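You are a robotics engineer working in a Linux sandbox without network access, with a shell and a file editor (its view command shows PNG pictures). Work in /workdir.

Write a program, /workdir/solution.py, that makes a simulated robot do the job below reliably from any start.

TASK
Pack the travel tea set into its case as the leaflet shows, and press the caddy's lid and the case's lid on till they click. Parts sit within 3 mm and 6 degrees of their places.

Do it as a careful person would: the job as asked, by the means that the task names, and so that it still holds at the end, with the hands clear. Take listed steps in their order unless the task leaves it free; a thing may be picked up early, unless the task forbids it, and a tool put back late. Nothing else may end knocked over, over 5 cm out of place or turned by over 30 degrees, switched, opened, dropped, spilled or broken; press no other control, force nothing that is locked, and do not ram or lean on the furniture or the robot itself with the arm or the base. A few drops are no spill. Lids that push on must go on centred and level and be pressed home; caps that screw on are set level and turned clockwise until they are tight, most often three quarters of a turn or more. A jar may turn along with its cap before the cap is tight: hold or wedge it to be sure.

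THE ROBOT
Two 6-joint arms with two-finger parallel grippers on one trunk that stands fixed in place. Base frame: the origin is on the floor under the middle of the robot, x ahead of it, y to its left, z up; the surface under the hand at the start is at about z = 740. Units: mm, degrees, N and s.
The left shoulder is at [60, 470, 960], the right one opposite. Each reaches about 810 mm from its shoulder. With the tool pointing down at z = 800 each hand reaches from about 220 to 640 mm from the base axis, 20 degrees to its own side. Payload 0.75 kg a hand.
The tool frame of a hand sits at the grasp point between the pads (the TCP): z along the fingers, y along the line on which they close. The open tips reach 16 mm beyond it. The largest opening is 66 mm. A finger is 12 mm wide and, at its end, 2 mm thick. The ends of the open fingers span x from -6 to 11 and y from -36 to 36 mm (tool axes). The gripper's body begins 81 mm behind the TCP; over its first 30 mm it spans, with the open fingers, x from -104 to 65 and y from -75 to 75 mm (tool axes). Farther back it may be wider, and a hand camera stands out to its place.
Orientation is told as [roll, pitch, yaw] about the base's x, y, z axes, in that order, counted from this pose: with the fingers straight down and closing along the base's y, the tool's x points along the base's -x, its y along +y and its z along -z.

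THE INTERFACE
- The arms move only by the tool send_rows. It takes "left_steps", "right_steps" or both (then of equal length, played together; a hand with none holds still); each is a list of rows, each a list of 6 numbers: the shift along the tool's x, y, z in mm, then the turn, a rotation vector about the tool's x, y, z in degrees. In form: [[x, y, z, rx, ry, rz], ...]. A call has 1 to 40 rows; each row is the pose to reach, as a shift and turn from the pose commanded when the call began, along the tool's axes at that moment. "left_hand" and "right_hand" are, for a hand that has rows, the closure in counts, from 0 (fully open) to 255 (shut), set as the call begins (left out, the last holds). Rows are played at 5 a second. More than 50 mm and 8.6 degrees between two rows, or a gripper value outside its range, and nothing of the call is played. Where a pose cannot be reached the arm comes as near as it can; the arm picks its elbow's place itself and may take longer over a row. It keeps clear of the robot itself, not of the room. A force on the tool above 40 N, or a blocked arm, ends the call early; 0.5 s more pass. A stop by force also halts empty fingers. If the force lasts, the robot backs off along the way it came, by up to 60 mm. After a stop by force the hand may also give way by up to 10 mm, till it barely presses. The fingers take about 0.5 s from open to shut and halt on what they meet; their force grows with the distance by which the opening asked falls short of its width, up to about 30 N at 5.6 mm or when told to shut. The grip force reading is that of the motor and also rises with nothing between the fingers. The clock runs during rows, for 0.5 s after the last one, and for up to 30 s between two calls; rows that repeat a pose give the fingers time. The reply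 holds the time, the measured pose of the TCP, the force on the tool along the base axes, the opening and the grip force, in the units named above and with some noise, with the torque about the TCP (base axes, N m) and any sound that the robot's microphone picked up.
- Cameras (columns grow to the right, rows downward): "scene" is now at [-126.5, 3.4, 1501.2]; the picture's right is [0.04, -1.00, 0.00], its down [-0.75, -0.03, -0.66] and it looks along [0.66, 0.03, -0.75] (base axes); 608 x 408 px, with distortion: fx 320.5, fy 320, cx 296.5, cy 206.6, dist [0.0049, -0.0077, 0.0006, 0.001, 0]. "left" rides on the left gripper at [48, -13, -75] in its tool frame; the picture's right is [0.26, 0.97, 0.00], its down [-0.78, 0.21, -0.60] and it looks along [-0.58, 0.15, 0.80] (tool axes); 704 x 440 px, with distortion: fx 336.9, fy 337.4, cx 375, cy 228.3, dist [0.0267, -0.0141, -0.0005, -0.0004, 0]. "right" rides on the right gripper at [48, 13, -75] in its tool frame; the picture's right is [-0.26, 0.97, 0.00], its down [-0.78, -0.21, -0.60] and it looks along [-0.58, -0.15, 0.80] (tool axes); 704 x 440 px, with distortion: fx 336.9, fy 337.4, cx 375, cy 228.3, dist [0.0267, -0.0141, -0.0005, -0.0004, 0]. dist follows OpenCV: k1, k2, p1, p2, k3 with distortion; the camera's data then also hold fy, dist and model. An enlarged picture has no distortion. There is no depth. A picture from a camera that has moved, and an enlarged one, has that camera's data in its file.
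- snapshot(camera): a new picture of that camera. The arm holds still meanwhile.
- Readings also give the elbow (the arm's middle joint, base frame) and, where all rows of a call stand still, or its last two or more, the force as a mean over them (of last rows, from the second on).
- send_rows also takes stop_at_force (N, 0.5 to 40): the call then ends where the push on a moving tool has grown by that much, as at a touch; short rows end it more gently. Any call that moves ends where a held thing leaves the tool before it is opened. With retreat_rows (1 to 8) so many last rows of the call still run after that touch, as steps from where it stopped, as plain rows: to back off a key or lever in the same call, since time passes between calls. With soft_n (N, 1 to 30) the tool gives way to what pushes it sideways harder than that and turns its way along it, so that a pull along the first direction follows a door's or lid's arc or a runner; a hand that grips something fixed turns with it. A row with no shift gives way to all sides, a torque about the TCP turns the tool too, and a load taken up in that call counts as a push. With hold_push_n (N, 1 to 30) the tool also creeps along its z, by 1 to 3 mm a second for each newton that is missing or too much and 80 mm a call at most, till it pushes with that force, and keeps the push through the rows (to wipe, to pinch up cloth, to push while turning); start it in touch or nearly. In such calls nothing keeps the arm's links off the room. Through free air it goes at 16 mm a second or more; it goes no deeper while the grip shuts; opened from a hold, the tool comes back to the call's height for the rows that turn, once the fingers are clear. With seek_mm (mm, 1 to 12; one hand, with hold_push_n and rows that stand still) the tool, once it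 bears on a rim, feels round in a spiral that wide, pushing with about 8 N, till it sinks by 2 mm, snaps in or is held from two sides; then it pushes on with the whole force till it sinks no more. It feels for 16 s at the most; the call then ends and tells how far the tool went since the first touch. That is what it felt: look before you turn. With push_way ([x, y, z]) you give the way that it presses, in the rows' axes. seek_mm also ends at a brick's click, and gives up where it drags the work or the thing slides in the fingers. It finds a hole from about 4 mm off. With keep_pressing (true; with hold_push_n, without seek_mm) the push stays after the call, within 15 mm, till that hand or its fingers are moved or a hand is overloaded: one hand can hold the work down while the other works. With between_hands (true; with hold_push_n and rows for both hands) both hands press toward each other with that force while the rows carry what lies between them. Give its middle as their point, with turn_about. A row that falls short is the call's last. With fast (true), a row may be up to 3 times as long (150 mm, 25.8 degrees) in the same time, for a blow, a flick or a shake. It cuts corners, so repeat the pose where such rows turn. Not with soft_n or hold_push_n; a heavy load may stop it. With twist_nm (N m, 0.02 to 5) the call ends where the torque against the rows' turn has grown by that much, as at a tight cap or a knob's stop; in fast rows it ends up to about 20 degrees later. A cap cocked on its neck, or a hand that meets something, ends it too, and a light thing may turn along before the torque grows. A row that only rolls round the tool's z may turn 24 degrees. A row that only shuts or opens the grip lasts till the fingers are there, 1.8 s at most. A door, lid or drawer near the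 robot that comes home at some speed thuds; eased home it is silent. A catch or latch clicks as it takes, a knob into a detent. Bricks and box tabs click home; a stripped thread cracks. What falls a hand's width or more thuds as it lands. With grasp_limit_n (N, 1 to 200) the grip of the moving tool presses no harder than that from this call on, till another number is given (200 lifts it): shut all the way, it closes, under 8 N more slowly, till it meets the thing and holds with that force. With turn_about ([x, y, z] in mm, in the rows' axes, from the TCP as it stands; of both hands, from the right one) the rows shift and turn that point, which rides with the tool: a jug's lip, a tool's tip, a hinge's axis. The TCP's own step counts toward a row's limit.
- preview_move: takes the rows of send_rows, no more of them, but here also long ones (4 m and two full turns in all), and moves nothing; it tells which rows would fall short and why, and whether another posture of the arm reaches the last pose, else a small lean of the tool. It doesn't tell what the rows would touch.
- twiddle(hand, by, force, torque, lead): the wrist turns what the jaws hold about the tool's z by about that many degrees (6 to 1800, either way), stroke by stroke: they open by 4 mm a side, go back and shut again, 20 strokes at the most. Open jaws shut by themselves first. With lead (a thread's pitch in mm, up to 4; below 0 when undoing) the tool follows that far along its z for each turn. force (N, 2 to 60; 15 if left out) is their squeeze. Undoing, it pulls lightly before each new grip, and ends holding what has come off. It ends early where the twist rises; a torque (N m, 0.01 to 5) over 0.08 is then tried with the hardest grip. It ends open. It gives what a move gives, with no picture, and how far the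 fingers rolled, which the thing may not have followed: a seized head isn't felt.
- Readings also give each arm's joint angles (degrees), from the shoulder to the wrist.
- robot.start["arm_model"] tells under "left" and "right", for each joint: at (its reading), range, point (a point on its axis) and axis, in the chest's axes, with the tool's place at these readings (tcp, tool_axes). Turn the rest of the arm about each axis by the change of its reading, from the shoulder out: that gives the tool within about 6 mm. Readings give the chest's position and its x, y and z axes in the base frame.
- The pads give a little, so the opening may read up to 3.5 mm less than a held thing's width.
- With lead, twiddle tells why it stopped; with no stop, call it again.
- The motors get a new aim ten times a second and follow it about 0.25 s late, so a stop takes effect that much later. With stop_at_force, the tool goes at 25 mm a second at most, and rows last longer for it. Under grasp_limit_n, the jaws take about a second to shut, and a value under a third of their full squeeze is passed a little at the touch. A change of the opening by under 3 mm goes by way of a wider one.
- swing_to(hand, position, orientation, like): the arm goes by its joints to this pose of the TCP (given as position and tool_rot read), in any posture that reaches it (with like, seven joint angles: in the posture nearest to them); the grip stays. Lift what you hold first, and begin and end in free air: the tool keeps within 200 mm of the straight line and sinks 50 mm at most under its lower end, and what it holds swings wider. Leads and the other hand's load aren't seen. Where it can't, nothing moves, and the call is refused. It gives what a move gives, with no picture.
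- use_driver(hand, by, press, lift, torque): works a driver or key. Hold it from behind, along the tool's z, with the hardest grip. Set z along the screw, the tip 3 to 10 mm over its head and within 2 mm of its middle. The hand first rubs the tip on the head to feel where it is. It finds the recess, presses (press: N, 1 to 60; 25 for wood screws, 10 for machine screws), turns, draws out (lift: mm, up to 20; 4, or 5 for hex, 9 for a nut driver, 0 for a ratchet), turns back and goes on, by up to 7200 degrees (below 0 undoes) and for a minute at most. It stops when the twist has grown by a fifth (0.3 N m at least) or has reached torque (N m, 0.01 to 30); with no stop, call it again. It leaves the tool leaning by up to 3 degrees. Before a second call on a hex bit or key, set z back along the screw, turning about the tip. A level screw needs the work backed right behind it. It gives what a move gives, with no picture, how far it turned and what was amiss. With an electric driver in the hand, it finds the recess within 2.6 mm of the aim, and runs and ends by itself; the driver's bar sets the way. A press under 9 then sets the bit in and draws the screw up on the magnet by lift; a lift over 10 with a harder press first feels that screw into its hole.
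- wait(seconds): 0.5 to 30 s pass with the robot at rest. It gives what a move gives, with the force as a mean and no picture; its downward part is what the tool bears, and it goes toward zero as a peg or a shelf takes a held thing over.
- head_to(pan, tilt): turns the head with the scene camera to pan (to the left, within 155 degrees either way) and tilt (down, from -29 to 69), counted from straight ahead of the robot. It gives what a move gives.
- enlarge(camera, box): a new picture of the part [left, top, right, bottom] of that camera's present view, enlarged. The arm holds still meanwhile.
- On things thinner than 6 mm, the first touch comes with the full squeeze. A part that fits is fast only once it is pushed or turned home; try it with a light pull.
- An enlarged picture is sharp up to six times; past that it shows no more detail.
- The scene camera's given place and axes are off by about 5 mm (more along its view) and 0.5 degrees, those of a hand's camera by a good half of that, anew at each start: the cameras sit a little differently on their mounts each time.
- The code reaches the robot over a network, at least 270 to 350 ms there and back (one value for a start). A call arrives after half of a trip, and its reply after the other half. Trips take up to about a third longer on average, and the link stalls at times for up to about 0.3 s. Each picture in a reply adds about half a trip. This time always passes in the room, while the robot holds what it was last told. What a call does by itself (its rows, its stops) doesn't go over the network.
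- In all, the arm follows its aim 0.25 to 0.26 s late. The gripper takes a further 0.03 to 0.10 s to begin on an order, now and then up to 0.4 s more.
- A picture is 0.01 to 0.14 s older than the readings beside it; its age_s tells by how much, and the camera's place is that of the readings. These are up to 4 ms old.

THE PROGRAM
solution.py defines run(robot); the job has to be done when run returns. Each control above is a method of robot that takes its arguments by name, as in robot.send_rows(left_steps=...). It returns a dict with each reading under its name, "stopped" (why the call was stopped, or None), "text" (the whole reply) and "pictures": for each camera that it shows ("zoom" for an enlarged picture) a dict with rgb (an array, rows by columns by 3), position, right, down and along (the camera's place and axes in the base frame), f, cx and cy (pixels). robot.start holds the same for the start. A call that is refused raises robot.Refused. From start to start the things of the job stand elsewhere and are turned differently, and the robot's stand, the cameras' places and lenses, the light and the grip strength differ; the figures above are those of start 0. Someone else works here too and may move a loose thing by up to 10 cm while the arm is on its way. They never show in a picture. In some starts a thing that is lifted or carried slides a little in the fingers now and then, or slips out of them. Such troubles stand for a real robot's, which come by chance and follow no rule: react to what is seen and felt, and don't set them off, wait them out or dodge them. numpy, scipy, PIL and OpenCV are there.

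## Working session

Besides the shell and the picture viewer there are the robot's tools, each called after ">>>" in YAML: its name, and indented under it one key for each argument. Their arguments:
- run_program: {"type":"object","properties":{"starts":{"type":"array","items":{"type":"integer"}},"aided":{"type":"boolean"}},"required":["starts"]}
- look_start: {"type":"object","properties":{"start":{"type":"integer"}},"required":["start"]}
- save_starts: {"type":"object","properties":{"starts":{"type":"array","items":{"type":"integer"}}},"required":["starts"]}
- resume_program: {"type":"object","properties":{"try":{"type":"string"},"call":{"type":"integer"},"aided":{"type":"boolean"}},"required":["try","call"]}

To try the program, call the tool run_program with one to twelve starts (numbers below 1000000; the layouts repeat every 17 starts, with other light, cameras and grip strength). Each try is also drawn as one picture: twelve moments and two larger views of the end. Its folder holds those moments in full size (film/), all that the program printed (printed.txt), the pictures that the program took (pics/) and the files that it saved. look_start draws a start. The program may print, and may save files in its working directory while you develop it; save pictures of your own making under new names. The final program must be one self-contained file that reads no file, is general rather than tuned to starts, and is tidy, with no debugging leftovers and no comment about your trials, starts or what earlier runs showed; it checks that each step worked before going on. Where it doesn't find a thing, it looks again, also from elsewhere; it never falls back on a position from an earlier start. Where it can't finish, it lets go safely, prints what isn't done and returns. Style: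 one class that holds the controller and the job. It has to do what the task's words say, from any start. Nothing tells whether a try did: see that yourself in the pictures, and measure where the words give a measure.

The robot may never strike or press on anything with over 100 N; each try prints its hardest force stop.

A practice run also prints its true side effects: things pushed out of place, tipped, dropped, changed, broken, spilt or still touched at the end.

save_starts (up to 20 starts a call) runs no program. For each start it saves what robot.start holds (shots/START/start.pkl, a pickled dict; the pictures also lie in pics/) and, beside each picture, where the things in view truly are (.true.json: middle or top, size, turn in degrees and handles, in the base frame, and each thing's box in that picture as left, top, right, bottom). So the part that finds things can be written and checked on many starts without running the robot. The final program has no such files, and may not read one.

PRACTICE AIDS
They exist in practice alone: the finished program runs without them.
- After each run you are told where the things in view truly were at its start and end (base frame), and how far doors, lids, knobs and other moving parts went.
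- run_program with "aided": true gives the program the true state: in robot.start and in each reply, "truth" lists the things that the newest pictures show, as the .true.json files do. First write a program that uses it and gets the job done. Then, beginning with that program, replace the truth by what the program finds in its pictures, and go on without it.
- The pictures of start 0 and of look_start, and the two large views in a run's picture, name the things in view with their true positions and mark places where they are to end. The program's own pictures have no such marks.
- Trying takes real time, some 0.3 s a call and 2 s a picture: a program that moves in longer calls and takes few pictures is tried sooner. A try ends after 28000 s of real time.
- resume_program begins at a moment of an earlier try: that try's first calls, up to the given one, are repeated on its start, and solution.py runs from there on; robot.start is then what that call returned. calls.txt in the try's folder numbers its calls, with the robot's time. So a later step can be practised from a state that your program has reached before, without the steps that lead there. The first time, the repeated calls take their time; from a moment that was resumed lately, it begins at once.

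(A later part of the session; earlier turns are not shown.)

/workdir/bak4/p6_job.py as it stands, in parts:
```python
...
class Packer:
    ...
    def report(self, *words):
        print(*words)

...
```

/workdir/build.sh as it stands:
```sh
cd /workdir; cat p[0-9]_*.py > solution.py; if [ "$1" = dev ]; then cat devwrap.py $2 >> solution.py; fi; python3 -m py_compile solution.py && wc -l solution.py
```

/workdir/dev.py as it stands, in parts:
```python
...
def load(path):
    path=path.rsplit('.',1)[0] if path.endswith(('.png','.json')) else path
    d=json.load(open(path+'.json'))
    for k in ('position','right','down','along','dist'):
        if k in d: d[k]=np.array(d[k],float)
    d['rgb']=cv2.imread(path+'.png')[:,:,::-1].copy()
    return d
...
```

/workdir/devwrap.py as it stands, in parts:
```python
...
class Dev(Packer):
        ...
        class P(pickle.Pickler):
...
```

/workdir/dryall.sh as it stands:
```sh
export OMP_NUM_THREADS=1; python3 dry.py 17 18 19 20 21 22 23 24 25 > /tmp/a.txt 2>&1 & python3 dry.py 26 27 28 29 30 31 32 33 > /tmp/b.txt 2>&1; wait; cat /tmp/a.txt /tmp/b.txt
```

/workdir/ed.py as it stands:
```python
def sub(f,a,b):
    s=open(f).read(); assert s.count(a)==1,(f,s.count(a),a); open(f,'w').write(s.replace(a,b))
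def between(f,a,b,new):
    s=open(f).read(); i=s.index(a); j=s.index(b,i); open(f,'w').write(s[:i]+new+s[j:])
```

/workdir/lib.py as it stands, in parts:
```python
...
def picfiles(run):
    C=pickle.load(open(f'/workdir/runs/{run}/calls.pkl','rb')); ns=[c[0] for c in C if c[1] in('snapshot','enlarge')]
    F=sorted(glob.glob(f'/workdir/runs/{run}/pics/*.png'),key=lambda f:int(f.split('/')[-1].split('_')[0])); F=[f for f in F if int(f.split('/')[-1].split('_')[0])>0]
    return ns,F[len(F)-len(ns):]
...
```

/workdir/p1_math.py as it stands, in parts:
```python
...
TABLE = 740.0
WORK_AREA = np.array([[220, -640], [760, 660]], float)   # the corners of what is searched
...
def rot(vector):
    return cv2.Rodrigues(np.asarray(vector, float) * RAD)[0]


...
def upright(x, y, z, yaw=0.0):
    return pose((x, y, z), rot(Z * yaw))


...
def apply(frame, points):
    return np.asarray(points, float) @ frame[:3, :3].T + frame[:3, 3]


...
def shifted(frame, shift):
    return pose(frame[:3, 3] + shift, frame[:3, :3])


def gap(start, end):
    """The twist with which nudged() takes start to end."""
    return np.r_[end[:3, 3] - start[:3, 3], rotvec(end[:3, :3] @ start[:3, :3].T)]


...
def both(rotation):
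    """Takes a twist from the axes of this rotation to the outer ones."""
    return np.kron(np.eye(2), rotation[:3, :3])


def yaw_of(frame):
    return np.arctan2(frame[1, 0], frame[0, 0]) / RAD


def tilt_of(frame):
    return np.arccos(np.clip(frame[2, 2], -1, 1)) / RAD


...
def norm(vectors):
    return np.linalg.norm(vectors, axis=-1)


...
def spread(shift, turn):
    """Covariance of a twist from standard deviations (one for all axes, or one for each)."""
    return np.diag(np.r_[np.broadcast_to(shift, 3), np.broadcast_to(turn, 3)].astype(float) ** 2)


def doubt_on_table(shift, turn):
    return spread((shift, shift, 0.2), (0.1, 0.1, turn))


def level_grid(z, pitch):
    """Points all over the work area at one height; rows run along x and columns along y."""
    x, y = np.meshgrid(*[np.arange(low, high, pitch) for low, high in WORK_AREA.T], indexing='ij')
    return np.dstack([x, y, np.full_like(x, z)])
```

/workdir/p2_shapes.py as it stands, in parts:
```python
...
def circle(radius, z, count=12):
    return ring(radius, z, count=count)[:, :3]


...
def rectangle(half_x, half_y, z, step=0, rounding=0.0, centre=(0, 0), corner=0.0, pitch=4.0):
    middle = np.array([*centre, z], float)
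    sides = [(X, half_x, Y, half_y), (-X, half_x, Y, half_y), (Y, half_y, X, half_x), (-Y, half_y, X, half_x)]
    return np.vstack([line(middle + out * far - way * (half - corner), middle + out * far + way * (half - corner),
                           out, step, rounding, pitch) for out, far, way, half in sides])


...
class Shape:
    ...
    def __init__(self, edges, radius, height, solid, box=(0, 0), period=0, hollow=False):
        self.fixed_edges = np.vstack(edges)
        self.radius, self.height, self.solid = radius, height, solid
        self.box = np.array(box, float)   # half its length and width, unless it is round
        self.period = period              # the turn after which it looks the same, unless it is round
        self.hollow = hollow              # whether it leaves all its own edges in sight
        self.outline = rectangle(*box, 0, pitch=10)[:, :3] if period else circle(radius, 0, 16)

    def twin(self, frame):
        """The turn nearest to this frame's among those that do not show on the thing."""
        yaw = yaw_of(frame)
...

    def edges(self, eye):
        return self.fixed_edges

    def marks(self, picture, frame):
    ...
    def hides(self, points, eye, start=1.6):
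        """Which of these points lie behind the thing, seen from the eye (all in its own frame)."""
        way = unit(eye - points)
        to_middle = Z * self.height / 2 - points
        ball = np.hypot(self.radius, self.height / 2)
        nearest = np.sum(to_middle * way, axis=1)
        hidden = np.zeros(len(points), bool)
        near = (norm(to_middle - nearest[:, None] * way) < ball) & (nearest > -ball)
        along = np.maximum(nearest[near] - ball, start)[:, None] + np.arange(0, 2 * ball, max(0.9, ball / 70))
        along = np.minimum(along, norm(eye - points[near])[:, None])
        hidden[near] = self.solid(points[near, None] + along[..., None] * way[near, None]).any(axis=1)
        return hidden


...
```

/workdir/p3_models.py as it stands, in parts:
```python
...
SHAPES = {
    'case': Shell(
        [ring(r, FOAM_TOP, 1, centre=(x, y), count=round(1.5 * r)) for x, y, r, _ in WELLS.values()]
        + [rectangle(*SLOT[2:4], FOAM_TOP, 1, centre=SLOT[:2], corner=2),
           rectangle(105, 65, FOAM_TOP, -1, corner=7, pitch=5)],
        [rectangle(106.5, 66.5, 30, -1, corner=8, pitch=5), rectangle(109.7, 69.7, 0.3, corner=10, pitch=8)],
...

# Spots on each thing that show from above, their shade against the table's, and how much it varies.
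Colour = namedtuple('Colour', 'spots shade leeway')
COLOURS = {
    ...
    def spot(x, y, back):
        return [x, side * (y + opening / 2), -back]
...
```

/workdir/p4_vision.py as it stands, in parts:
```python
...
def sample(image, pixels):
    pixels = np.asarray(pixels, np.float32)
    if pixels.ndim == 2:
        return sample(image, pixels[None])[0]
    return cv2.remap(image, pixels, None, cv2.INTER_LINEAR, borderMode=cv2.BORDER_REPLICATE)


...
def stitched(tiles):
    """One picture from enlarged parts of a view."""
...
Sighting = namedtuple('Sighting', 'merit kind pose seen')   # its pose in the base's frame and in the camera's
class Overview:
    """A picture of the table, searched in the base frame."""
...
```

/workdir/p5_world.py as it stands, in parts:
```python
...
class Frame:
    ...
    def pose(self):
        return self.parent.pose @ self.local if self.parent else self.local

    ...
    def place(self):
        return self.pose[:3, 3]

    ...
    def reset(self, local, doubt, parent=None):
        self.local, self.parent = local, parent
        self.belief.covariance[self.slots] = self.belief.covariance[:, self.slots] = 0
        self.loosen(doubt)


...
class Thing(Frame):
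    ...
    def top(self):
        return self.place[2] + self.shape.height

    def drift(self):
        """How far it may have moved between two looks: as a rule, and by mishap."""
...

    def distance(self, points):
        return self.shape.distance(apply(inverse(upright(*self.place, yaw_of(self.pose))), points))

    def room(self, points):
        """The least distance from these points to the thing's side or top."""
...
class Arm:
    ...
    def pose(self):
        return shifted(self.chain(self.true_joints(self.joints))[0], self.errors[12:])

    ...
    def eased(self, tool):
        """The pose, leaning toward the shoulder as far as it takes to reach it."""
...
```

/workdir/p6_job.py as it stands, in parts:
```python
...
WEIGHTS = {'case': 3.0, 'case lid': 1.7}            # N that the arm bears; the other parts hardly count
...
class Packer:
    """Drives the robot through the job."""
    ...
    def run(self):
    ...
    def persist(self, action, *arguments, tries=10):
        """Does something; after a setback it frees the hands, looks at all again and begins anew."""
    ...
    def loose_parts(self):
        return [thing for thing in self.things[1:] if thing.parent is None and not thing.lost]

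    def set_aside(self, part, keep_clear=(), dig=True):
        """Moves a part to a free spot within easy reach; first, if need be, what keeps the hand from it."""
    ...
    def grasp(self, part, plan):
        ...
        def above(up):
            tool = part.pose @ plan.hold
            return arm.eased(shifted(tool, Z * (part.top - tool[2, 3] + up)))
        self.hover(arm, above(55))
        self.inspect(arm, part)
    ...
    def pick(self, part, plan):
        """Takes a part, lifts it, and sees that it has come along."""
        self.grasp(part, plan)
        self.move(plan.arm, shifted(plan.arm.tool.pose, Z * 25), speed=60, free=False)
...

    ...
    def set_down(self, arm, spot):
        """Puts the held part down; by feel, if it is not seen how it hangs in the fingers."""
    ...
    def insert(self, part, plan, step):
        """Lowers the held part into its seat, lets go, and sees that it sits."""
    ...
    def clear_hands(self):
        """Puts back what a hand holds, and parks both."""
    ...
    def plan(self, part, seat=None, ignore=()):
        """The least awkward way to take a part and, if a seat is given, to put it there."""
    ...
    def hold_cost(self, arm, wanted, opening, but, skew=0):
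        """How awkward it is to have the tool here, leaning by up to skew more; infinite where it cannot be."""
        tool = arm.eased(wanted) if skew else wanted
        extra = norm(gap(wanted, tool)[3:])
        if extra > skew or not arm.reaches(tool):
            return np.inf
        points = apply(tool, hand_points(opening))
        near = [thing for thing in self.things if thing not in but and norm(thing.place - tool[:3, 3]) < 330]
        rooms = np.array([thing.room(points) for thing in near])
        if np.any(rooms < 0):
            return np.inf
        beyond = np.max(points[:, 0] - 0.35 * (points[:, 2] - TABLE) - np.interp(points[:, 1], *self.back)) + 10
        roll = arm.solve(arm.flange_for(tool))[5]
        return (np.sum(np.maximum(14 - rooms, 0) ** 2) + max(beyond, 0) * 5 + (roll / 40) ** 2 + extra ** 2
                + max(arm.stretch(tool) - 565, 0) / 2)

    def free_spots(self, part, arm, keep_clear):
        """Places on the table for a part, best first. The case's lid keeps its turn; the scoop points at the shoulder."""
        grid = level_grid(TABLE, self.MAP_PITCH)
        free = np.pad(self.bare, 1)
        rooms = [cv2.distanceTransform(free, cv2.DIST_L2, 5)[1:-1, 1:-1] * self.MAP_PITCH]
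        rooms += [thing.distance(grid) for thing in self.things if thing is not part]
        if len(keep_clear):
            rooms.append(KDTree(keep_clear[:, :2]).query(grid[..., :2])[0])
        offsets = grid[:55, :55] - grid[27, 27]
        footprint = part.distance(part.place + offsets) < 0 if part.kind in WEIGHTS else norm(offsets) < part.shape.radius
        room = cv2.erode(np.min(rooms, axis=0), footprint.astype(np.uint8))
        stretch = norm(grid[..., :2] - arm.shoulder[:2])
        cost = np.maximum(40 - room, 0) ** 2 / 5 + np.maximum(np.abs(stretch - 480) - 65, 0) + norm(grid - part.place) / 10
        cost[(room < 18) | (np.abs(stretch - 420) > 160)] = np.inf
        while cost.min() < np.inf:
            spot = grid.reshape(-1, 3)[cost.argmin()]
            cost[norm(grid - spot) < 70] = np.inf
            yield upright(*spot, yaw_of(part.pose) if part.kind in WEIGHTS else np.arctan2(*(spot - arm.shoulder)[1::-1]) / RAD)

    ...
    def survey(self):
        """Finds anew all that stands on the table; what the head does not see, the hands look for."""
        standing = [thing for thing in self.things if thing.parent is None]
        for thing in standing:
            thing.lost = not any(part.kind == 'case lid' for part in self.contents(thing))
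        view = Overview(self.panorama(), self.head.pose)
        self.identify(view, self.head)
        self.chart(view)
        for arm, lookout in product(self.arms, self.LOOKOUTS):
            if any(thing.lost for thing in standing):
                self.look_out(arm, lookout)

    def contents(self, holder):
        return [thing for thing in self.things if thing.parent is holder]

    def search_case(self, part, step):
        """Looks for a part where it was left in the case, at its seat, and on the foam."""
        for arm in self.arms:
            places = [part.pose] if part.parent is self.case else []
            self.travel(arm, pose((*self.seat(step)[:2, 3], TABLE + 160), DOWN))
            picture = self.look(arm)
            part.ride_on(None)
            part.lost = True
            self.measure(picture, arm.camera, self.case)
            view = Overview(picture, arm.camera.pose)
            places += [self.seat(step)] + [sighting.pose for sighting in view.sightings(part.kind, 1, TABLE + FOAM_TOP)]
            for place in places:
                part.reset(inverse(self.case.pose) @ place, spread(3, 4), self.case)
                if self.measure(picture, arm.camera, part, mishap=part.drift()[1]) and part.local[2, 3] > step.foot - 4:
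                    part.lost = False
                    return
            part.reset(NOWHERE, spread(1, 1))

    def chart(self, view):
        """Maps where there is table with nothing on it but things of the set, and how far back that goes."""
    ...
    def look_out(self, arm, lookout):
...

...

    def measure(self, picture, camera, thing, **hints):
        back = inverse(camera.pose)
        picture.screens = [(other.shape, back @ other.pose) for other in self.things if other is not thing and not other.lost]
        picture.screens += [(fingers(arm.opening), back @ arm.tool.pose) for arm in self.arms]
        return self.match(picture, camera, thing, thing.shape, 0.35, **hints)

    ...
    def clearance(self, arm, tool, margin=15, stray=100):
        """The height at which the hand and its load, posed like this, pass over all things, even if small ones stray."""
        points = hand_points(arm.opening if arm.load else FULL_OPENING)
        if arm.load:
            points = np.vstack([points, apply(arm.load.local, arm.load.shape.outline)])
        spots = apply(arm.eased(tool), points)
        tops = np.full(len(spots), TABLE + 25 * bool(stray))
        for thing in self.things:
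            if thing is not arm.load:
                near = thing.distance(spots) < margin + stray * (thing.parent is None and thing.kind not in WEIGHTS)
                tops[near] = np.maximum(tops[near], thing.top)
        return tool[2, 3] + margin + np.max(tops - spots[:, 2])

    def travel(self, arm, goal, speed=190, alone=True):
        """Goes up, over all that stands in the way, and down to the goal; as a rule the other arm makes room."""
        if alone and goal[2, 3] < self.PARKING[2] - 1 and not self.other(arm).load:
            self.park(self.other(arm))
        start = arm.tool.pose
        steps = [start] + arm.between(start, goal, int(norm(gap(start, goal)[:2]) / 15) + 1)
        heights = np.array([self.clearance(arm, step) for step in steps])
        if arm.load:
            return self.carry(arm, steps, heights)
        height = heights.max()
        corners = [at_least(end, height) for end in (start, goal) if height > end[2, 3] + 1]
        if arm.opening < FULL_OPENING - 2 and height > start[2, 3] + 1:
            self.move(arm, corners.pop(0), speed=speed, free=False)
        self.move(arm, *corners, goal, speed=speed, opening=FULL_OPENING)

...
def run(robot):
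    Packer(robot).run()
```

```bash
cd /workdir && python3 - <<'E'
from ed import *
f='p6_job.py'
between(f,"    def free_spots(self, part, arm, keep_clear):","        stretch = norm(grid[..., :2] - arm.shoulder[:2])",'''    def rooms(self, part, keep_clear=()):
        """A grid over the table, and how much bare table the part would have all round it at each spot."""
        grid = level_grid(TABLE, self.MAP_PITCH)
        free = np.pad(self.bare, 1)
        rooms = [cv2.distanceTransform(free, cv2.DIST_L2, 5)[1:-1, 1:-1] * self.MAP_PITCH]
        rooms += [thing.distance(grid) for thing in self.things if thing is not part]
        if len(keep_clear):
            rooms.append(KDTree(keep_clear[:, :2]).query(grid[..., :2])[0])
        offsets = grid[:55, :55] - grid[27, 27]
        footprint = part.distance(part.place + offsets) < 0 if part.kind in WEIGHTS else norm(offsets) < part.shape.radius
        return grid, cv2.erode(np.min(rooms, axis=0), footprint.astype(np.uint8))

    def detour(self, arm, start, goal):
        """The pose to carry a small part by, so that it goes round other things rather than over them."""
        middle = arm.between(start, goal, 2)[0]
        first, centre, last = [apply(tool, arm.load.local[:3, 3])[:2] for tool in (start, middle, goal)]
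        shifts = np.array(list(product(range(-240, 241, 30), repeat=2)))
        room, cost = self.rooms(arm.load)[1], norm(shifts) / 20
        for end in (first, last):
            cells = (np.linspace(centre + shifts, end, 60) - WORK_AREA[0]) / self.MAP_PITCH
            cost += norm(centre + shifts - end) * (0.2 + np.mean(sample(room, cells[..., ::-1]) < 10, axis=0))
        ways = (shifted(middle, [*shift, 0]) for shift in shifts[np.argsort(cost)[:60]])
        return next((way for way in ways if self.hold_cost(arm, way, 0, self.things, skew=4) < 50), middle)

    def free_spots(self, part, arm, keep_clear):
        """Places on the table for a part, best first. The case's lid keeps its turn; the scoop points at the shoulder."""
        grid, room = self.rooms(part, keep_clear)
''')
sub(f,'''        start = arm.tool.pose
        steps = [start] + arm.between(start, goal, int(norm(gap(start, goal)[:2]) / 15) + 1)
''','''        start = arm.tool.pose
        steps = [start]
        for end in [self.detour(arm, start, goal), goal] if arm.load and not arm.borne else [goal]:
            steps += arm.between(steps[-1], end, int(norm(gap(steps[-1], end)[:2]) / 15) + 1)
''')
sub(f,'''                if self.measure(picture, arm.camera, part, mishap=part.drift()[1]) and part.local[2, 3] > step.foot - 4:
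''','''                if self.measure(picture, arm.camera, part, 0.47, mishap=part.drift()[1]) and part.local[2, 3] > step.foot - 4:
''')
sub(f,"    def measure(self, picture, camera, thing, **hints):","    def measure(self, picture, camera, thing, least=0.35, **hints):")
sub(f,"thing, thing.shape, 0.35, **hints)","thing, thing.shape, least, **hints)")
E
cat > drymap.py <<'E'
# draws the carries of a dry run on a map
import sys
from dry import *
class M(Dry):
    def carry(s,arm,steps,heights):
        p=np.array([apply(t,arm.load.local[:3,3]) for t in steps]); g,room=s.rooms(arm.load)
        def over(p): 
            q=np.vstack([np.linspace(a,b,5,endpoint=False) for a,b in zip(p,p[1:])]); c=(q[:,:2]-WORK_AREA[0])/5
            d=norm(np.diff(q[:,:2],axis=0)); r=sample(room,c[:,::-1])[1:]; return d.sum(),(d*(r<0)).sum()
        s.tot+=np.r_[over(p),over(np.linspace(p[0],p[-1],20))]
        im=cv2.cvtColor(np.uint8(np.clip(room*3+120,0,255)),cv2.COLOR_GRAY2BGR); im[room<0,2]=160
        cv2.polylines(im,[np.int32((p[:,:2]-WORK_AREA[0])[:,::-1]/5)],False,(255,0,0),1); s.ims.append(im[::-1,::-1])
        super().carry(arm,steps,heights)
for n in map(int,sys.argv[1:]):
    D=M(n); D.ims=[]; D.tot=np.zeros(4); D.run(); print(n,round(D.robot.t),D.tot.round(),[o for o in D.out if 'etback' in o or 'iving' in o]); grid(D.ims,4,f'v/map{n}.png')
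E
export OMP_NUM_THREADS=1; (python3 drymap.py 21 17 18 & python3 drymap.py 20 22 23; wait)
```

```text
20 728 [6707. 2044. 6008. 2772.] []
22 833 [7839. 2156. 6872. 3211.] []
23 751 [6329. 2094. 5829. 2912.] []
21 807 [7963. 2812. 7365. 3610.] []
17 785 [6861. 2135. 5881. 3267.] []
18 743 [6893. 2062. 6458. 2680.] []
```

```bash
cd /workdir && python3 -c "
import cv2
a=cv2.imread('v/map21.png'); cv2.imwrite('v/a.png',cv2.resize(a,None,fx=1.4,fy=1.4,interpolation=cv2.INTER_NEAREST)); print(a.shape)"
```

```text
(540, 1040, 3)
```

View /workdir/v/a.png

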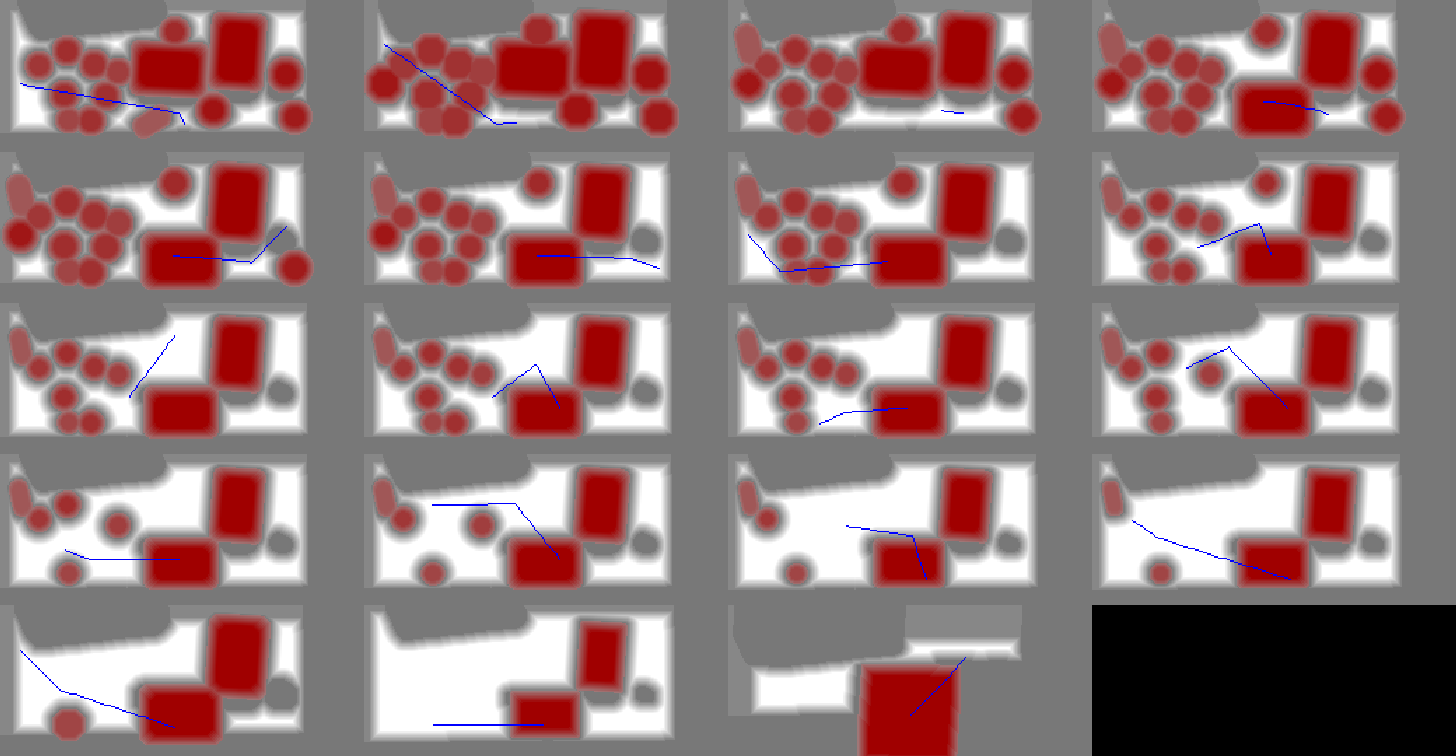

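```bash
cd /workdir && cp bak7/p6_job.py p6_job.py && python3 - <<'E'
from ed import *
f='p6_job.py'
sub(f,"    def free_spots(self, part, arm, keep_clear):",'''    def detour(self, arm, start, goal):
        """The pose to carry a small part by, so that it goes round other things, the tall ones above all."""
        grid, part = level_grid(TABLE, self.MAP_PITCH), arm.load
        tops = [(thing.distance(grid) < part.shape.radius + 15) * (thing.top - TABLE) for thing in self.things if thing is not part]
        tops = np.max([*tops, 100.0 * cv2.dilate(1 - self.bare, np.ones((15, 15)))], axis=0)
        middle = arm.between(start, goal, 2)[0]
        first, centre, last = [apply(tool, part.local[:3, 3])[:2] for tool in (start, middle, goal)]
        shifts = np.array(list(product(range(-240, 241, 30), repeat=2)))
        cost = norm(shifts)
        for end in (first, last):
            cells = (np.linspace(centre + shifts, end, 60) - WORK_AREA[0]) / self.MAP_PITCH
            cost += norm(centre + shifts - end) * (5 + sample(tops, cells[..., ::-1]).mean(axis=0))
        ways = (shifted(middle, [*shift, 0]) for shift in shifts[np.argsort(cost)[:60]])
        return next((way for way in ways if self.hold_cost(arm, way, 0, self.things, skew=4) < 50), middle)

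    def free_spots(self, part, arm, keep_clear):''')
sub(f,'''        start = arm.tool.pose
        steps = [start] + arm.between(start, goal, int(norm(gap(start, goal)[:2]) / 15) + 1)
''','''        start = arm.tool.pose
        steps = [start]
        for end in [self.detour(arm, start, goal), goal] if arm.load and not arm.borne else [goal]:
            steps += arm.between(steps[-1], end, int(norm(gap(steps[-1], end)[:2]) / 15) + 1)
''')
sub(f,'''                if self.measure(picture, arm.camera, part, mishap=part.drift()[1]) and part.local[2, 3] > step.foot - 4:
''','''                if self.measure(picture, arm.camera, part, 0.47, mishap=part.drift()[1]) and part.local[2, 3] > step.foot - 4:
''')
sub(f,"    def measure(self, picture, camera, thing, **hints):","    def measure(self, picture, camera, thing, least=0.35, **hints):")
sub(f,"thing, thing.shape, 0.35, **hints)","thing, thing.shape, least, **hints)")
E
cat > drymap.py <<'E'
# draws the carries of a dry run on a map
import sys
from dry import *
class M(Dry):
    def carry(s,arm,steps,heights):
        p=np.array([apply(t,arm.load.local[:3,3]) for t in steps]); g=level_grid(TABLE,5)
        tops=np.max([(t.distance(g)<arm.load.shape.radius)*(t.top-TABLE) for t in s.things if t is not arm.load],axis=0)
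        def over(p): 
            q=np.vstack([np.linspace(a,b,5,endpoint=False) for a,b in zip(p,p[1:])]); c=(q[:,:2]-WORK_AREA[0])/5
            d=norm(np.diff(q[:,:2],axis=0)); r=sample(tops,c[:,::-1])[1:]; return d.sum(),(d*(r>5)).sum(),(d*(r>70)).sum()
        if not arm.borne: s.tot+=np.r_[over(p),over(np.linspace(p[0],p[-1],20))]
        im=cv2.cvtColor(np.uint8(120+135*s.bare),cv2.COLOR_GRAY2BGR); im[tops>0]=np.c_[tops[tops>0]*0+80,220-2*tops[tops>0],tops[tops>0]*0+220]
        cv2.polylines(im,[np.int32((p[:,:2]-WORK_AREA[0])[:,::-1]/5)],False,(255,0,0),1); s.ims.append(im[::-1,::-1])
        super().carry(arm,steps,heights)
for n in map(int,sys.argv[1:]):
    D=M(n); D.ims=[]; D.tot=np.zeros(6); D.run(); print(n,round(D.robot.t),D.tot.round(),[o for o in D.out if 'etback' in o or 'iving' in o]); grid([cv2.resize(i,None,fx=1.4,fy=1.4,interpolation=cv2.INTER_NEAREST) for i in D.ims],4,f'v/map{n}.png')
E
export OMP_NUM_THREADS=1; (python3 drymap.py 21 17 18 & python3 drymap.py 20 22 23; wait)
```

```text
20 733 [6639. 1953.  356. 5607. 2710. 1064.] []
22 852 [8495. 1728.  357. 6497. 3193.  809.] []
23 753 [6172. 2044.  355. 5490. 2872.  828.] []
21 816 [8184. 2760.  387. 7080. 3516. 1207.] []
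17 783 [6470. 2202.  372. 5506. 3167. 1137.] []
18 740 [6549. 2114.  179. 6162. 2639.  294.] []
```

View /workdir/v/map21.png

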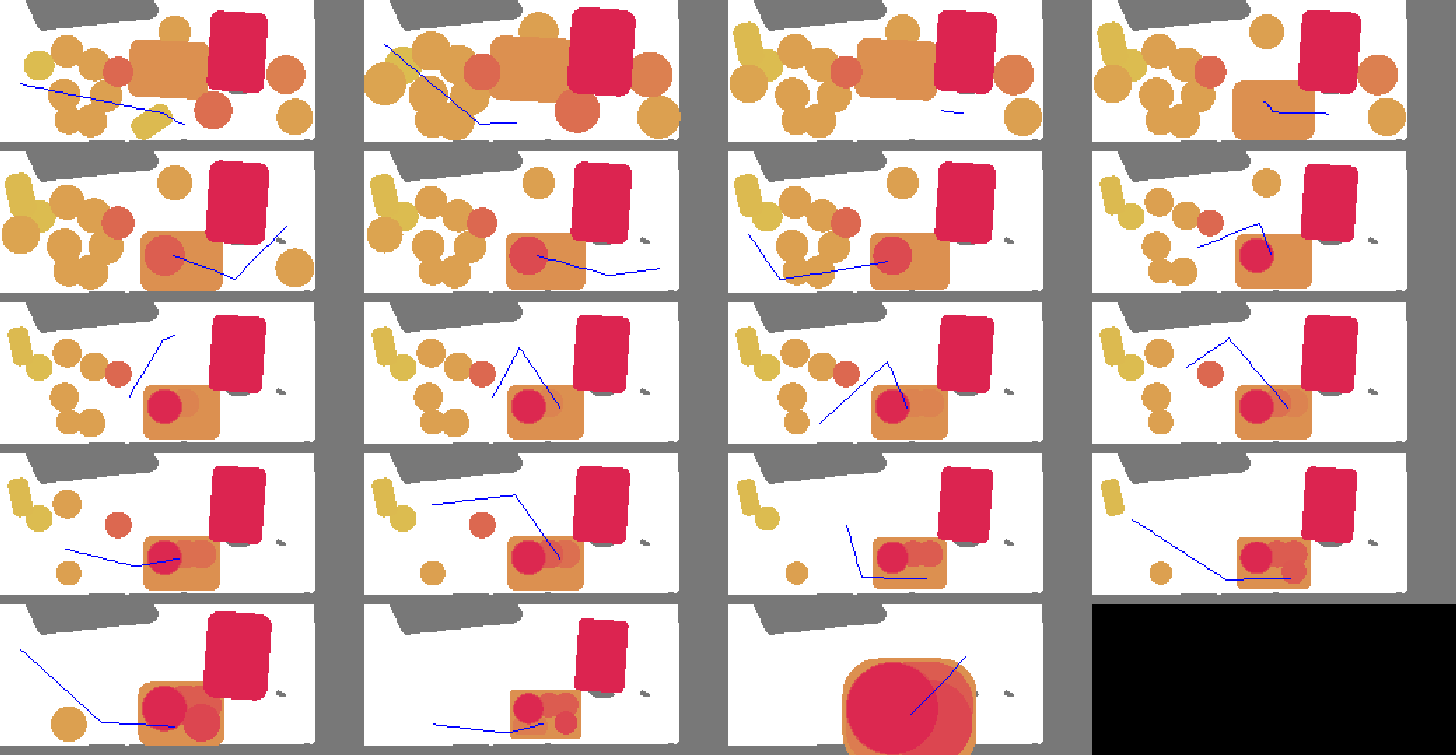

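```bash
cd /workdir; cat > /tmp/a.py <<'E'
import sys; sys.path.insert(0,'/workdir')
from lib import *
ns,F=picfiles('028_start55'); P=dict(zip(ns,F)); print([n for n in ns if 480<n<500])
tiles=[]
for n in range(484,490):
    d=json.load(open(P[n][:-4]+'.json')); d['rgb']=cv2.imread(P[n])[:,:,::-1].copy(); tiles.append(d)
S=stitched(tiles); print(S.rgb.shape)
a=S.rgb[:,:,::-1]; a=cv2.resize(a,(1408,int(a.shape[0]*1408/a.shape[1])),interpolation=cv2.INTER_AREA)
b=np.hstack([cv2.imread(P[491]),cv2.imread(P[493])])
cv2.imwrite('v/a.png',np.vstack([a,b]))
E
python3 /tmp/a.py
```

```text
[483, 484, 485, 486, 487, 488, 489, 491, 493, 495, 497, 499]
(645, 1767, 3)
```

View /workdir/v/a.png

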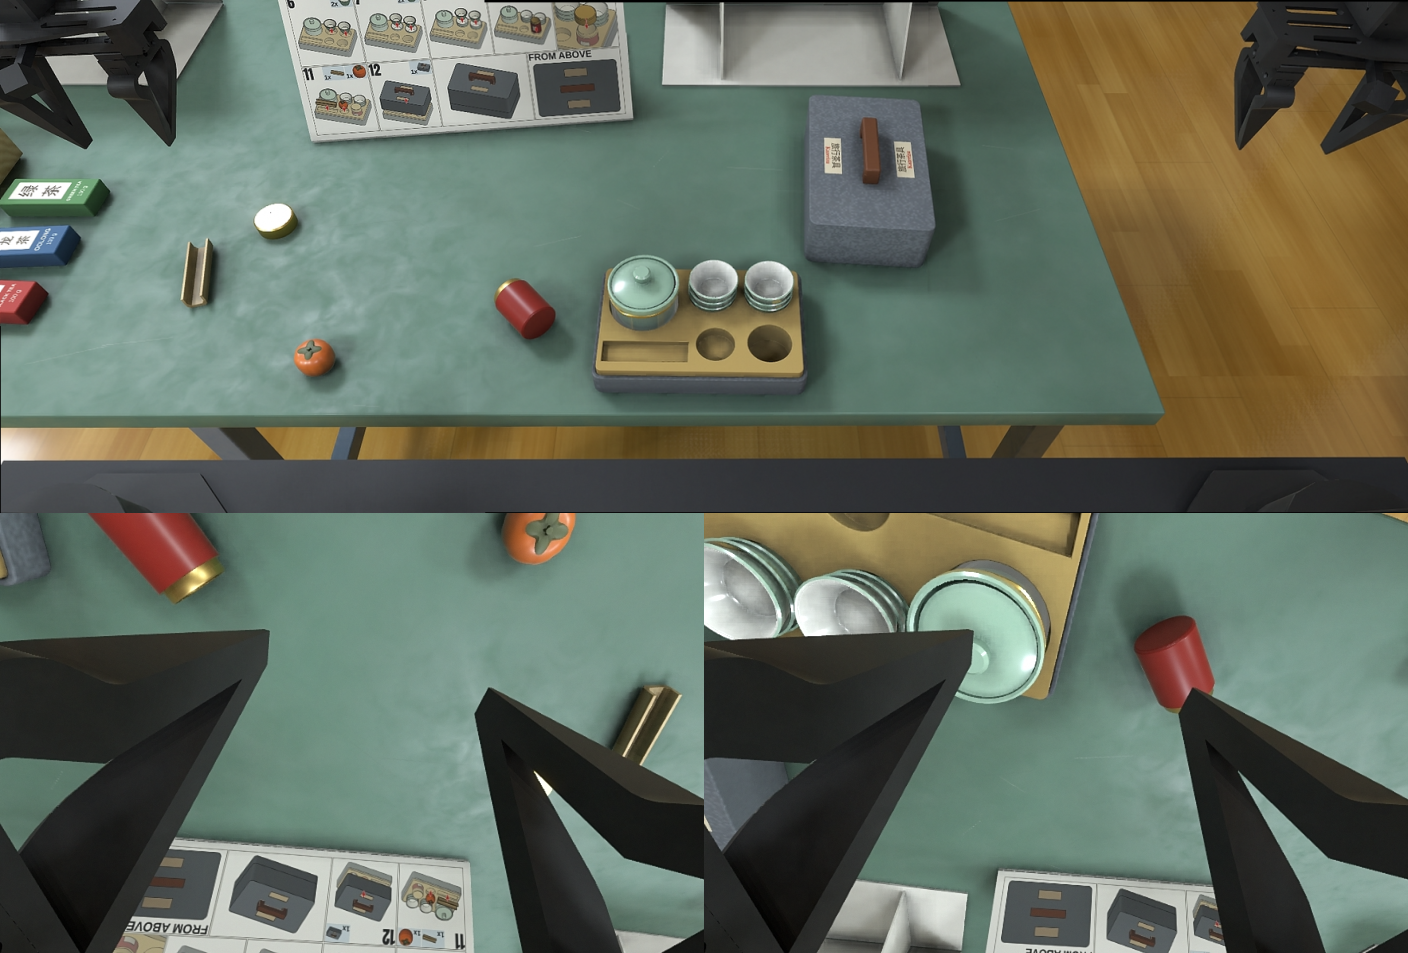

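```bash
cd /workdir && python3 - <<'E'
from ed import *
sub('p2_shapes.py','''        self.outline = rectangle(*box, 0, pitch=10)[:, :3] if period else circle(radius, 0, 16)
''','''        self.outline = rectangle(*box, 0, pitch=10)[:, :3] if period else circle(radius, 0, 16)
        self.hull = np.vstack([self.outline, self.outline + Z * height])
        self.ball = np.hypot(radius, height / 2)   # how far it reaches from its middle
''')
sub('p2_shapes.py','''        ball = np.hypot(self.radius, self.height / 2)
        nearest = np.sum(to_middle * way, axis=1)
        hidden = np.zeros(len(points), bool)
''','''        nearest, ball = np.sum(to_middle * way, axis=1), self.ball
        hidden = np.zeros(len(points), bool)
''')
sub('p2_shapes.py','''    def edges(self, eye):
        rows = [self.fixed_edges]
        for (r0, z0), (r1, z1) in self.flanks:''','''    def lying(self, tilt):
        """Its pose when it lies on its side, tilted so far, with its middle above the origin."""
        turned = rot(Y * tilt)
        return pose((-turned[0, 2] * self.height / 2, 0, -min(self.section @ turned[2, ::2])), turned)

    def edges(self, eye):
        rows = [self.fixed_edges]
        for (r0, z0), (r1, z1) in self.flanks:''')
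sub('p3_models.py','''
# Spots on each thing that show from above''','''FALLEN_TILTS = {'teapot': 82, 'strainer': 82, 'cup': 72, 'caddy': 90}   # of those that may come to lie on their side

# Spots on each thing that show from above''')
sub('p5_world.py','''        return self.place[2] + self.shape.height
''','''        return apply(self.pose, self.shape.hull)[:, 2].max()
''')
sub('p5_world.py','''    def distance(self, points):
        return self.shape.distance(''','''    def distance(self, points):
        if tilt_of(self.pose) > 45:
            return norm((points - apply(self.pose, Z * self.shape.height / 2))[..., :2]) - self.shape.ball
        return self.shape.distance(''')
open('p4_vision.py','a').write('''
    def fallen(self, kind, spots):
        """How things of a kind seem to lie on their side, in front of these spots on the table."""
        shape, eye = SHAPES[kind], self.camera_pose[:3, 3]
        doubt = both(self.back) @ spread((8, 8, 1), (1, 1, 8)) @ both(self.back).T
        for spot, yaw in product(spots, range(0, 360, 20)):
            middle = spot + (eye - spot) * shape.radius / (eye[2] - TABLE)
            where = upright(*middle[:2], TABLE, yaw) @ shape.lying(FALLEN_TILTS[kind])
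            fit = self.picture.fit(shape, self.back @ where, doubt)
            if fit:
                yield Sighting(fit.score, kind, self.camera_pose @ fit.frame, fit.frame)
''')
f='p6_job.py'
sub(f,'''            tool = part.pose @ plan.hold
            return arm.eased(shifted(tool, Z * (part.top - tool[2, 3] + up)))
''','''            return arm.eased(part.pose @ shifted(plan.hold, Z * (part.shape.height - plan.hold[2, 3] + up)))
''')
sub(f,"apply(arm.load.local, arm.load.shape.outline)","apply(arm.load.local, arm.load.shape.hull)")
sub(f,"        if np.any(rooms < 0):","        if np.any(rooms < 0) or points[:, 2].min() < TABLE:")
E
cat > /tmp/a.py <<'E'
import sys; sys.path.insert(0,'/workdir')
from lib import *
def state(f):
    class U(pickle.Unpickler):
        def persistent_load(u,n): return globals()[n]
    d=U(open(f,'rb')).load()[2]; P=Packer.__new__(Packer); P.__dict__.update(d)
    for t in P.things: t.shape=SHAPES[t.kind]
    return P
ns,F=picfiles('028_start55'); P=dict(zip(ns,F))
tiles=[]
for n in range(484,490):
    d=json.load(open(P[n][:-4]+'.json')); d['rgb']=cv2.imread(P[n])[:,:,::-1].copy(); tiles.append(d)
S=stitched(tiles); K=state(glob.glob('runs/028_start55/state_10_*')[0])
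c=[t for t in K.things if t.kind=='caddy'][0]; c.lost=True
view=Overview(S,K.head.pose); K.chart(view)
_,_,st,ce=cv2.connectedComponentsWithStats(1-K.bare); spots=[np.r_[WORK_AREA[0]+5*x[::-1],TABLE] for x,a in zip(ce,st[:,4]) if 15<a<400]; print(st[:,4],spots)
S.screens=[]
for k in FALLEN_TILTS:
    t=time.time(); R=sorted(view.fallen(k,spots),key=lambda s:-s.merit); print(k,round(time.time()-t,1),[(round(s.merit,2),round(yaw_of(s.pose[:,[2,1,0,3]])),apply(s.pose,Z*SHAPES[k].height/2).round().tolist()) for s in R[:7]])
E
OMP_NUM_THREADS=1 python3 /tmp/a.py
```

```text
[20543  6228   156  1153] [array([406.54, 209.52, 740.  ])]
teapot 1.0 [(np.float64(0.35), -39, [375.0, 205.0, 775.0]), (np.float64(0.32), -43, [376.0, 205.0, 775.0]), (np.float64(0.31), -36, [370.0, 202.0, 775.0]), (np.float64(0.31), 45, [385.0, 187.0, 775.0]), (np.float64(0.29), 60, [365.0, 200.0, 775.0]), (np.float64(0.26), 22, [376.0, 186.0, 775.0]), (np.float64(0.25), 143, [391.0, 191.0, 775.0])]
strainer 0.7 [(np.float64(0.46), -36, [385.0, 202.0, 770.0]), (np.float64(0.44), -32, [384.0, 202.0, 770.0]), (np.float64(0.35), -47, [372.0, 209.0, 770.0]), (np.float64(0.32), 145, [386.0, 198.0, 771.0]), (np.float64(0.31), 27, [388.0, 195.0, 770.0]), (np.float64(0.31), 44, [392.0, 198.0, 770.0]), (np.float64(0.31), 146, [386.0, 198.0, 770.0])]
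cup 0.5 [(np.float64(0.58), -46, [394.0, 195.0, 760.0]), (np.float64(0.47), -45, [405.0, 207.0, 760.0]), (np.float64(0.37), 69, [385.0, 219.0, 760.0]), (np.float64(0.36), 71, [385.0, 219.0, 760.0]), (np.float64(0.35), -161, [388.0, 198.0, 760.0]), (np.float64(0.34), -127, [386.0, 199.0, 760.0]), (np.float64(0.33), 137, [401.0, 208.0, 760.0])]
caddy 0.7 [(np.float64(0.71), 43, [391.0, 204.0, 762.0]), (np.float64(0.71), 44, [391.0, 204.0, 762.0]), (np.float64(0.71), 44, [391.0, 204.0, 762.0]), (np.float64(0.37), -144, [389.0, 202.0, 762.0]), (np.float64(0.35), -126, [388.0, 203.0, 762.0]), (np.float64(0.35), -147, [390.0, 201.0, 762.0]), (np.float64(0.33), 112, [396.0, 204.0, 762.0])]
```

```bash
cd /workdir && python3 - <<'E'
from ed import *
f='p6_job.py'
sub(f,'''        self.chart(view)
        for arm, lookout in product(self.arms, self.LOOKOUTS):
            if any(thing.lost for thing in standing):
                self.look_out(arm, lookout)
''','''        for arm, lookout in product(self.arms, self.LOOKOUTS):
            if any(thing.lost for thing in standing):
                self.look_out(arm, lookout)
        self.chart(view)
        for thing in standing:
            if thing.lost and thing.kind in FALLEN_TILTS:
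                self.find_fallen(thing, view)

    def find_fallen(self, part, view):
        """Looks whether a part lies on its side where the chart has a blot."""
        *_, stats, middles = cv2.connectedComponentsWithStats(1 - self.bare)
        cells = middles[(stats[:, cv2.CC_STAT_AREA] > 15) & (stats[:, cv2.CC_STAT_AREA] < 400), ::-1]
        sightings = view.fallen(part.kind, [np.r_[WORK_AREA[0] + cell * self.MAP_PITCH, TABLE] for cell in cells])
        best = max(sightings, key=lambda sighting: sighting.merit, default=None)
        if best:
            part.reset(best.pose, doubt_on_table(40, 20))
            part.lost = not self.measure(view.picture, self.head, part, 0.5, start=best.seen)
''')
E
cat > x2.py <<'E'

# ---- test: lay parts on their side, find them again, stand them up
def _run(s):
    s.persist(s.get_ready); rng=np.random.default_rng(int(s.case.place[1]*10)%1000)
    for kind in ['cup','caddy','cup',rng.choice(['teapot','strainer'])]:
        try:
            s.clear_hands(); s.survey()
            parts=[t for t in s.loose_parts() if t.kind==kind and tilt_of(t.pose)<20 and s.plan(t)]; part=min(parts,key=lambda t:s.plan(t).cost); arm=s.plan(part).arm; plan=None
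            for spot in islice(s.free_spots(part,arm,()),6):
                for yaw in rng.uniform(0,360,5):
                    lie=upright(*spot[:3,3],yaw)@part.shape.lying(FALLEN_TILTS[kind]); plan=s.plan(part,lie)
                    if plan and plan.cost<500: break
                    plan=None
                if plan: break
            if not plan: s.report('no way to lay',kind); continue
            s.report('  LAY',kind,spot[:2,3],round(yaw)); s.pick(part,plan)
            try: s.set_down(plan.arm,lie@plan.turn)
            except Setback as e: s.report('  lay:',e)
            part.reset(upright(*part.place[:2],TABLE),doubt_on_table(40,20))
            for attempt in range(3):
                try:
                    s.clear_hands(); s.survey(); s.report('found',kind,'lost' if part.lost else '',round(tilt_of(part.pose)),part.place.round())
                    if part.lost: break
                    s.set_aside(part); s.report('stood up',kind); break
                except Setback as e: s.report('setback',e)
        except Setback as e: s.report('setback outer',e)
    s.clear_hands()
Dev.run=_run
E
bash build.sh dev x2.py; bash dryall.sh | cut -c1-200 | head -20
```

```text
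1774 solution.py
17 783s cpu 10 tealid:r0>475,-410 cup:l0>500,185 per:l0>390,185 cas:r5 pit:r5 tea:r10 str:r10 tealid:r15 cup:l5 cup:l15 cup:l25>540,215 cup:l5 cup:l15 cup:l5 cup:l15 cad:l5 cadlid:l5 sco:r10 per:l20(1
18 741s cpu 8 pit:r0>460,-335 sco:l5>615,585 tealid:l0>560,415 cas:l5 pit:r0 tea:r0 str:r0 tealid:l10 cup:l0 cup:l0 cup:l0 cup:l0 cup:l0 cup:l0 cad:l0 cadlid:l0 sco:l15 per:l0(150) caslid:r10
19 804s cpu 11 sco:r0>510,-430 tealid:l0>475,210 cas:l10 pit:r5 tea:r10 str:r10 tealid:l0 caslid:r5>470,-295 cup:r40>490,-130 cup:r5 cup:l15 cup:l5 cup:l15 cup:l5 cup:l15 cad:l5 cadlid:l10 sco:r0(63) 
20 733s cpu 11 tealid:r0>380,-200 cadlid:l0>585,485 cas:r5 pit:r5 tea:r10 str:r10 tealid:r15 cup:l5 cup:l15 cup:l5 cup:l15 cup:l5 cup:l15 cad:l10 cadlid:l10 sco:l0 per:l20(106) caslid:r10~4(500)
21 816s cpu 14 tealid:l0>460,585 sco:l0>600,585 pit:r0>355,-180 cas:l10 pit:r5 tea:r10 str:r10 tealid:l0 cup:l5 cup:l45(57)>425,200 cup:l15 cup:l5 cup:l15 cup:l5 cup:l15 cad:l5 cadlid:l10 sco:l0(47) p
22 852s cpu 10 cad:l0>445,250 sco:l0>475,500 tealid:r0>415,-235 cup:l0>450,335 cup:l5>480,420 cas:r0 pit:r5 tea:r10 str:r10 tealid:r15 cup:l5 cup:l15 cup:l5 cup:l15 cup:l5 cup:l15 cad:l5 cadlid:l10 sc
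23 753s cpu 9 sco:l0>490,515 tealid:r0>475,-170 cad:l0>400,205 cas:l10 pit:r5 tea:r10 str:r10 tealid:r15 cup:l5 cup:l15 cup:l5 cup:l15 cup:l5 cup:l15 cad:l5 cadlid:l5 sco:l0 per:l20(109) caslid:r5
24 851s cpu 12 cad:r0>370,-195 cup:l0>465,235 sco:l0>470,545 tealid:r0>495,-475 cup:l0>380,205 cas:r15~1 pit:r5 tea:r10 str:r10 tealid:r15 cup:l5 cup:l15 cup:l5 cup:l15 cup:l5 cup:l15 cad:r0 cadlid:l1
25 699s cpu 12 tealid:l0>570,325 cup:l0>475,430 cas:l0 pit:r0 tea:r0 str:r0 tealid:l10 cup:l0 cup:l0 cup:l0 cup:l0 cup:l0 cup:l0 cad:l0 cadlid:l0 sco:l15 per:l0(150) caslid:r5
26 836s cpu 11 cadlid:l0>355,185 pit:r0>460,-265 tealid:r0>555,-250 cup:l0>505,160 cas:r0 pit:r5 tea:r10 str:r10 tealid:r15 cup:l5 cup:l15 cup:r45>515,-170 cup:r5 cup:l15 cup:l5 cup:l15 cad:l5 cadlid:
27 807s cpu 12 cup:l0>555,260 cad:r0>495,-180 tealid:r0>575,-485 cup:l0>530,425 cas:l10~2 pit:r0 tea:r0 str:r0 tealid:r0 cup:l0 cup:l0 cup:l0 cup:l0 cup:l0 cup:l0 cad:r25 cadlid:l0 sco:l5~6(59)>555,24
28 792s cpu 9 cup:l0>450,320 pit:r0>465,-180 cad:l0>510,250 sco:l0>475,515 cas:l10 pit:r5 tea:r10 str:r10 tealid:r15 cup:l5 cup:l15 cup:l5 cup:l15 cup:l5 cup:l15 cad:l5 cadlid:l10 sco:l0 per:l0(149) c
29 771s cpu 11 cadlid:l0>585,325 sco:l0>550,510 tealid:r0>435,-180 cup:l0>465,570 cas:l5 pit:r0 tea:r0 str:r0 tealid:r0 cup:l0 cup:l0 cup:l0 cup:l0 cup:l0 cup:l0 cad:l0 cadlid:l0 sco:l15 per:l0(150) c
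30 743s cpu 8 tea:r0>470,-180 tealid:l0>480,370 sco:r0>360,-185 cas:l5 pit:r0 tea:r0 str:r0 tealid:l10 cup:l0 cup:l0 cup:l0 cup:l0 cup:l0 cup:l0 cad:l0 cadlid:l0 sco:r0(34) per:l0(150) caslid:r5
31 782s cpu 14 tealid:l0>460,255 pit:r0>485,-340 cup:l0>560,255 cas:l10~3 pit:r5 tea:r10 str:r10 tealid:l0 cup:l5 cup:l15 cup:l5 cup:l15 cup:l5 cup:l15 cad:l10 cadlid:l5 sco:l0 per:l0(149) caslid:r5
32 771s cpu 15 per:l0>380,205 tealid:r0>380,-220 cup:l0>520,420 cas:r5~1 pit:r15 tea:r15 str:r20 tealid:r20 cup:l0 cup:l10 cup:l0 cup:l10 cup:l0 cup:l10 cad:l5 cadlid:l5 sco:l0 per:l20(107) caslid:r5
33 774s cpu 15 tealid:r0>450,-200 sco:l0>475,480 cup:r0>520,-255 cas:r15 pit:r5 tea:r10 str:r10 tealid:r15 cup:l5 cup:l15 cup:r5 cup:l15 cup:l5 cup:l15 cad:l5 cadlid:l10 sco:l0 per:l20(106) caslid:r5
```

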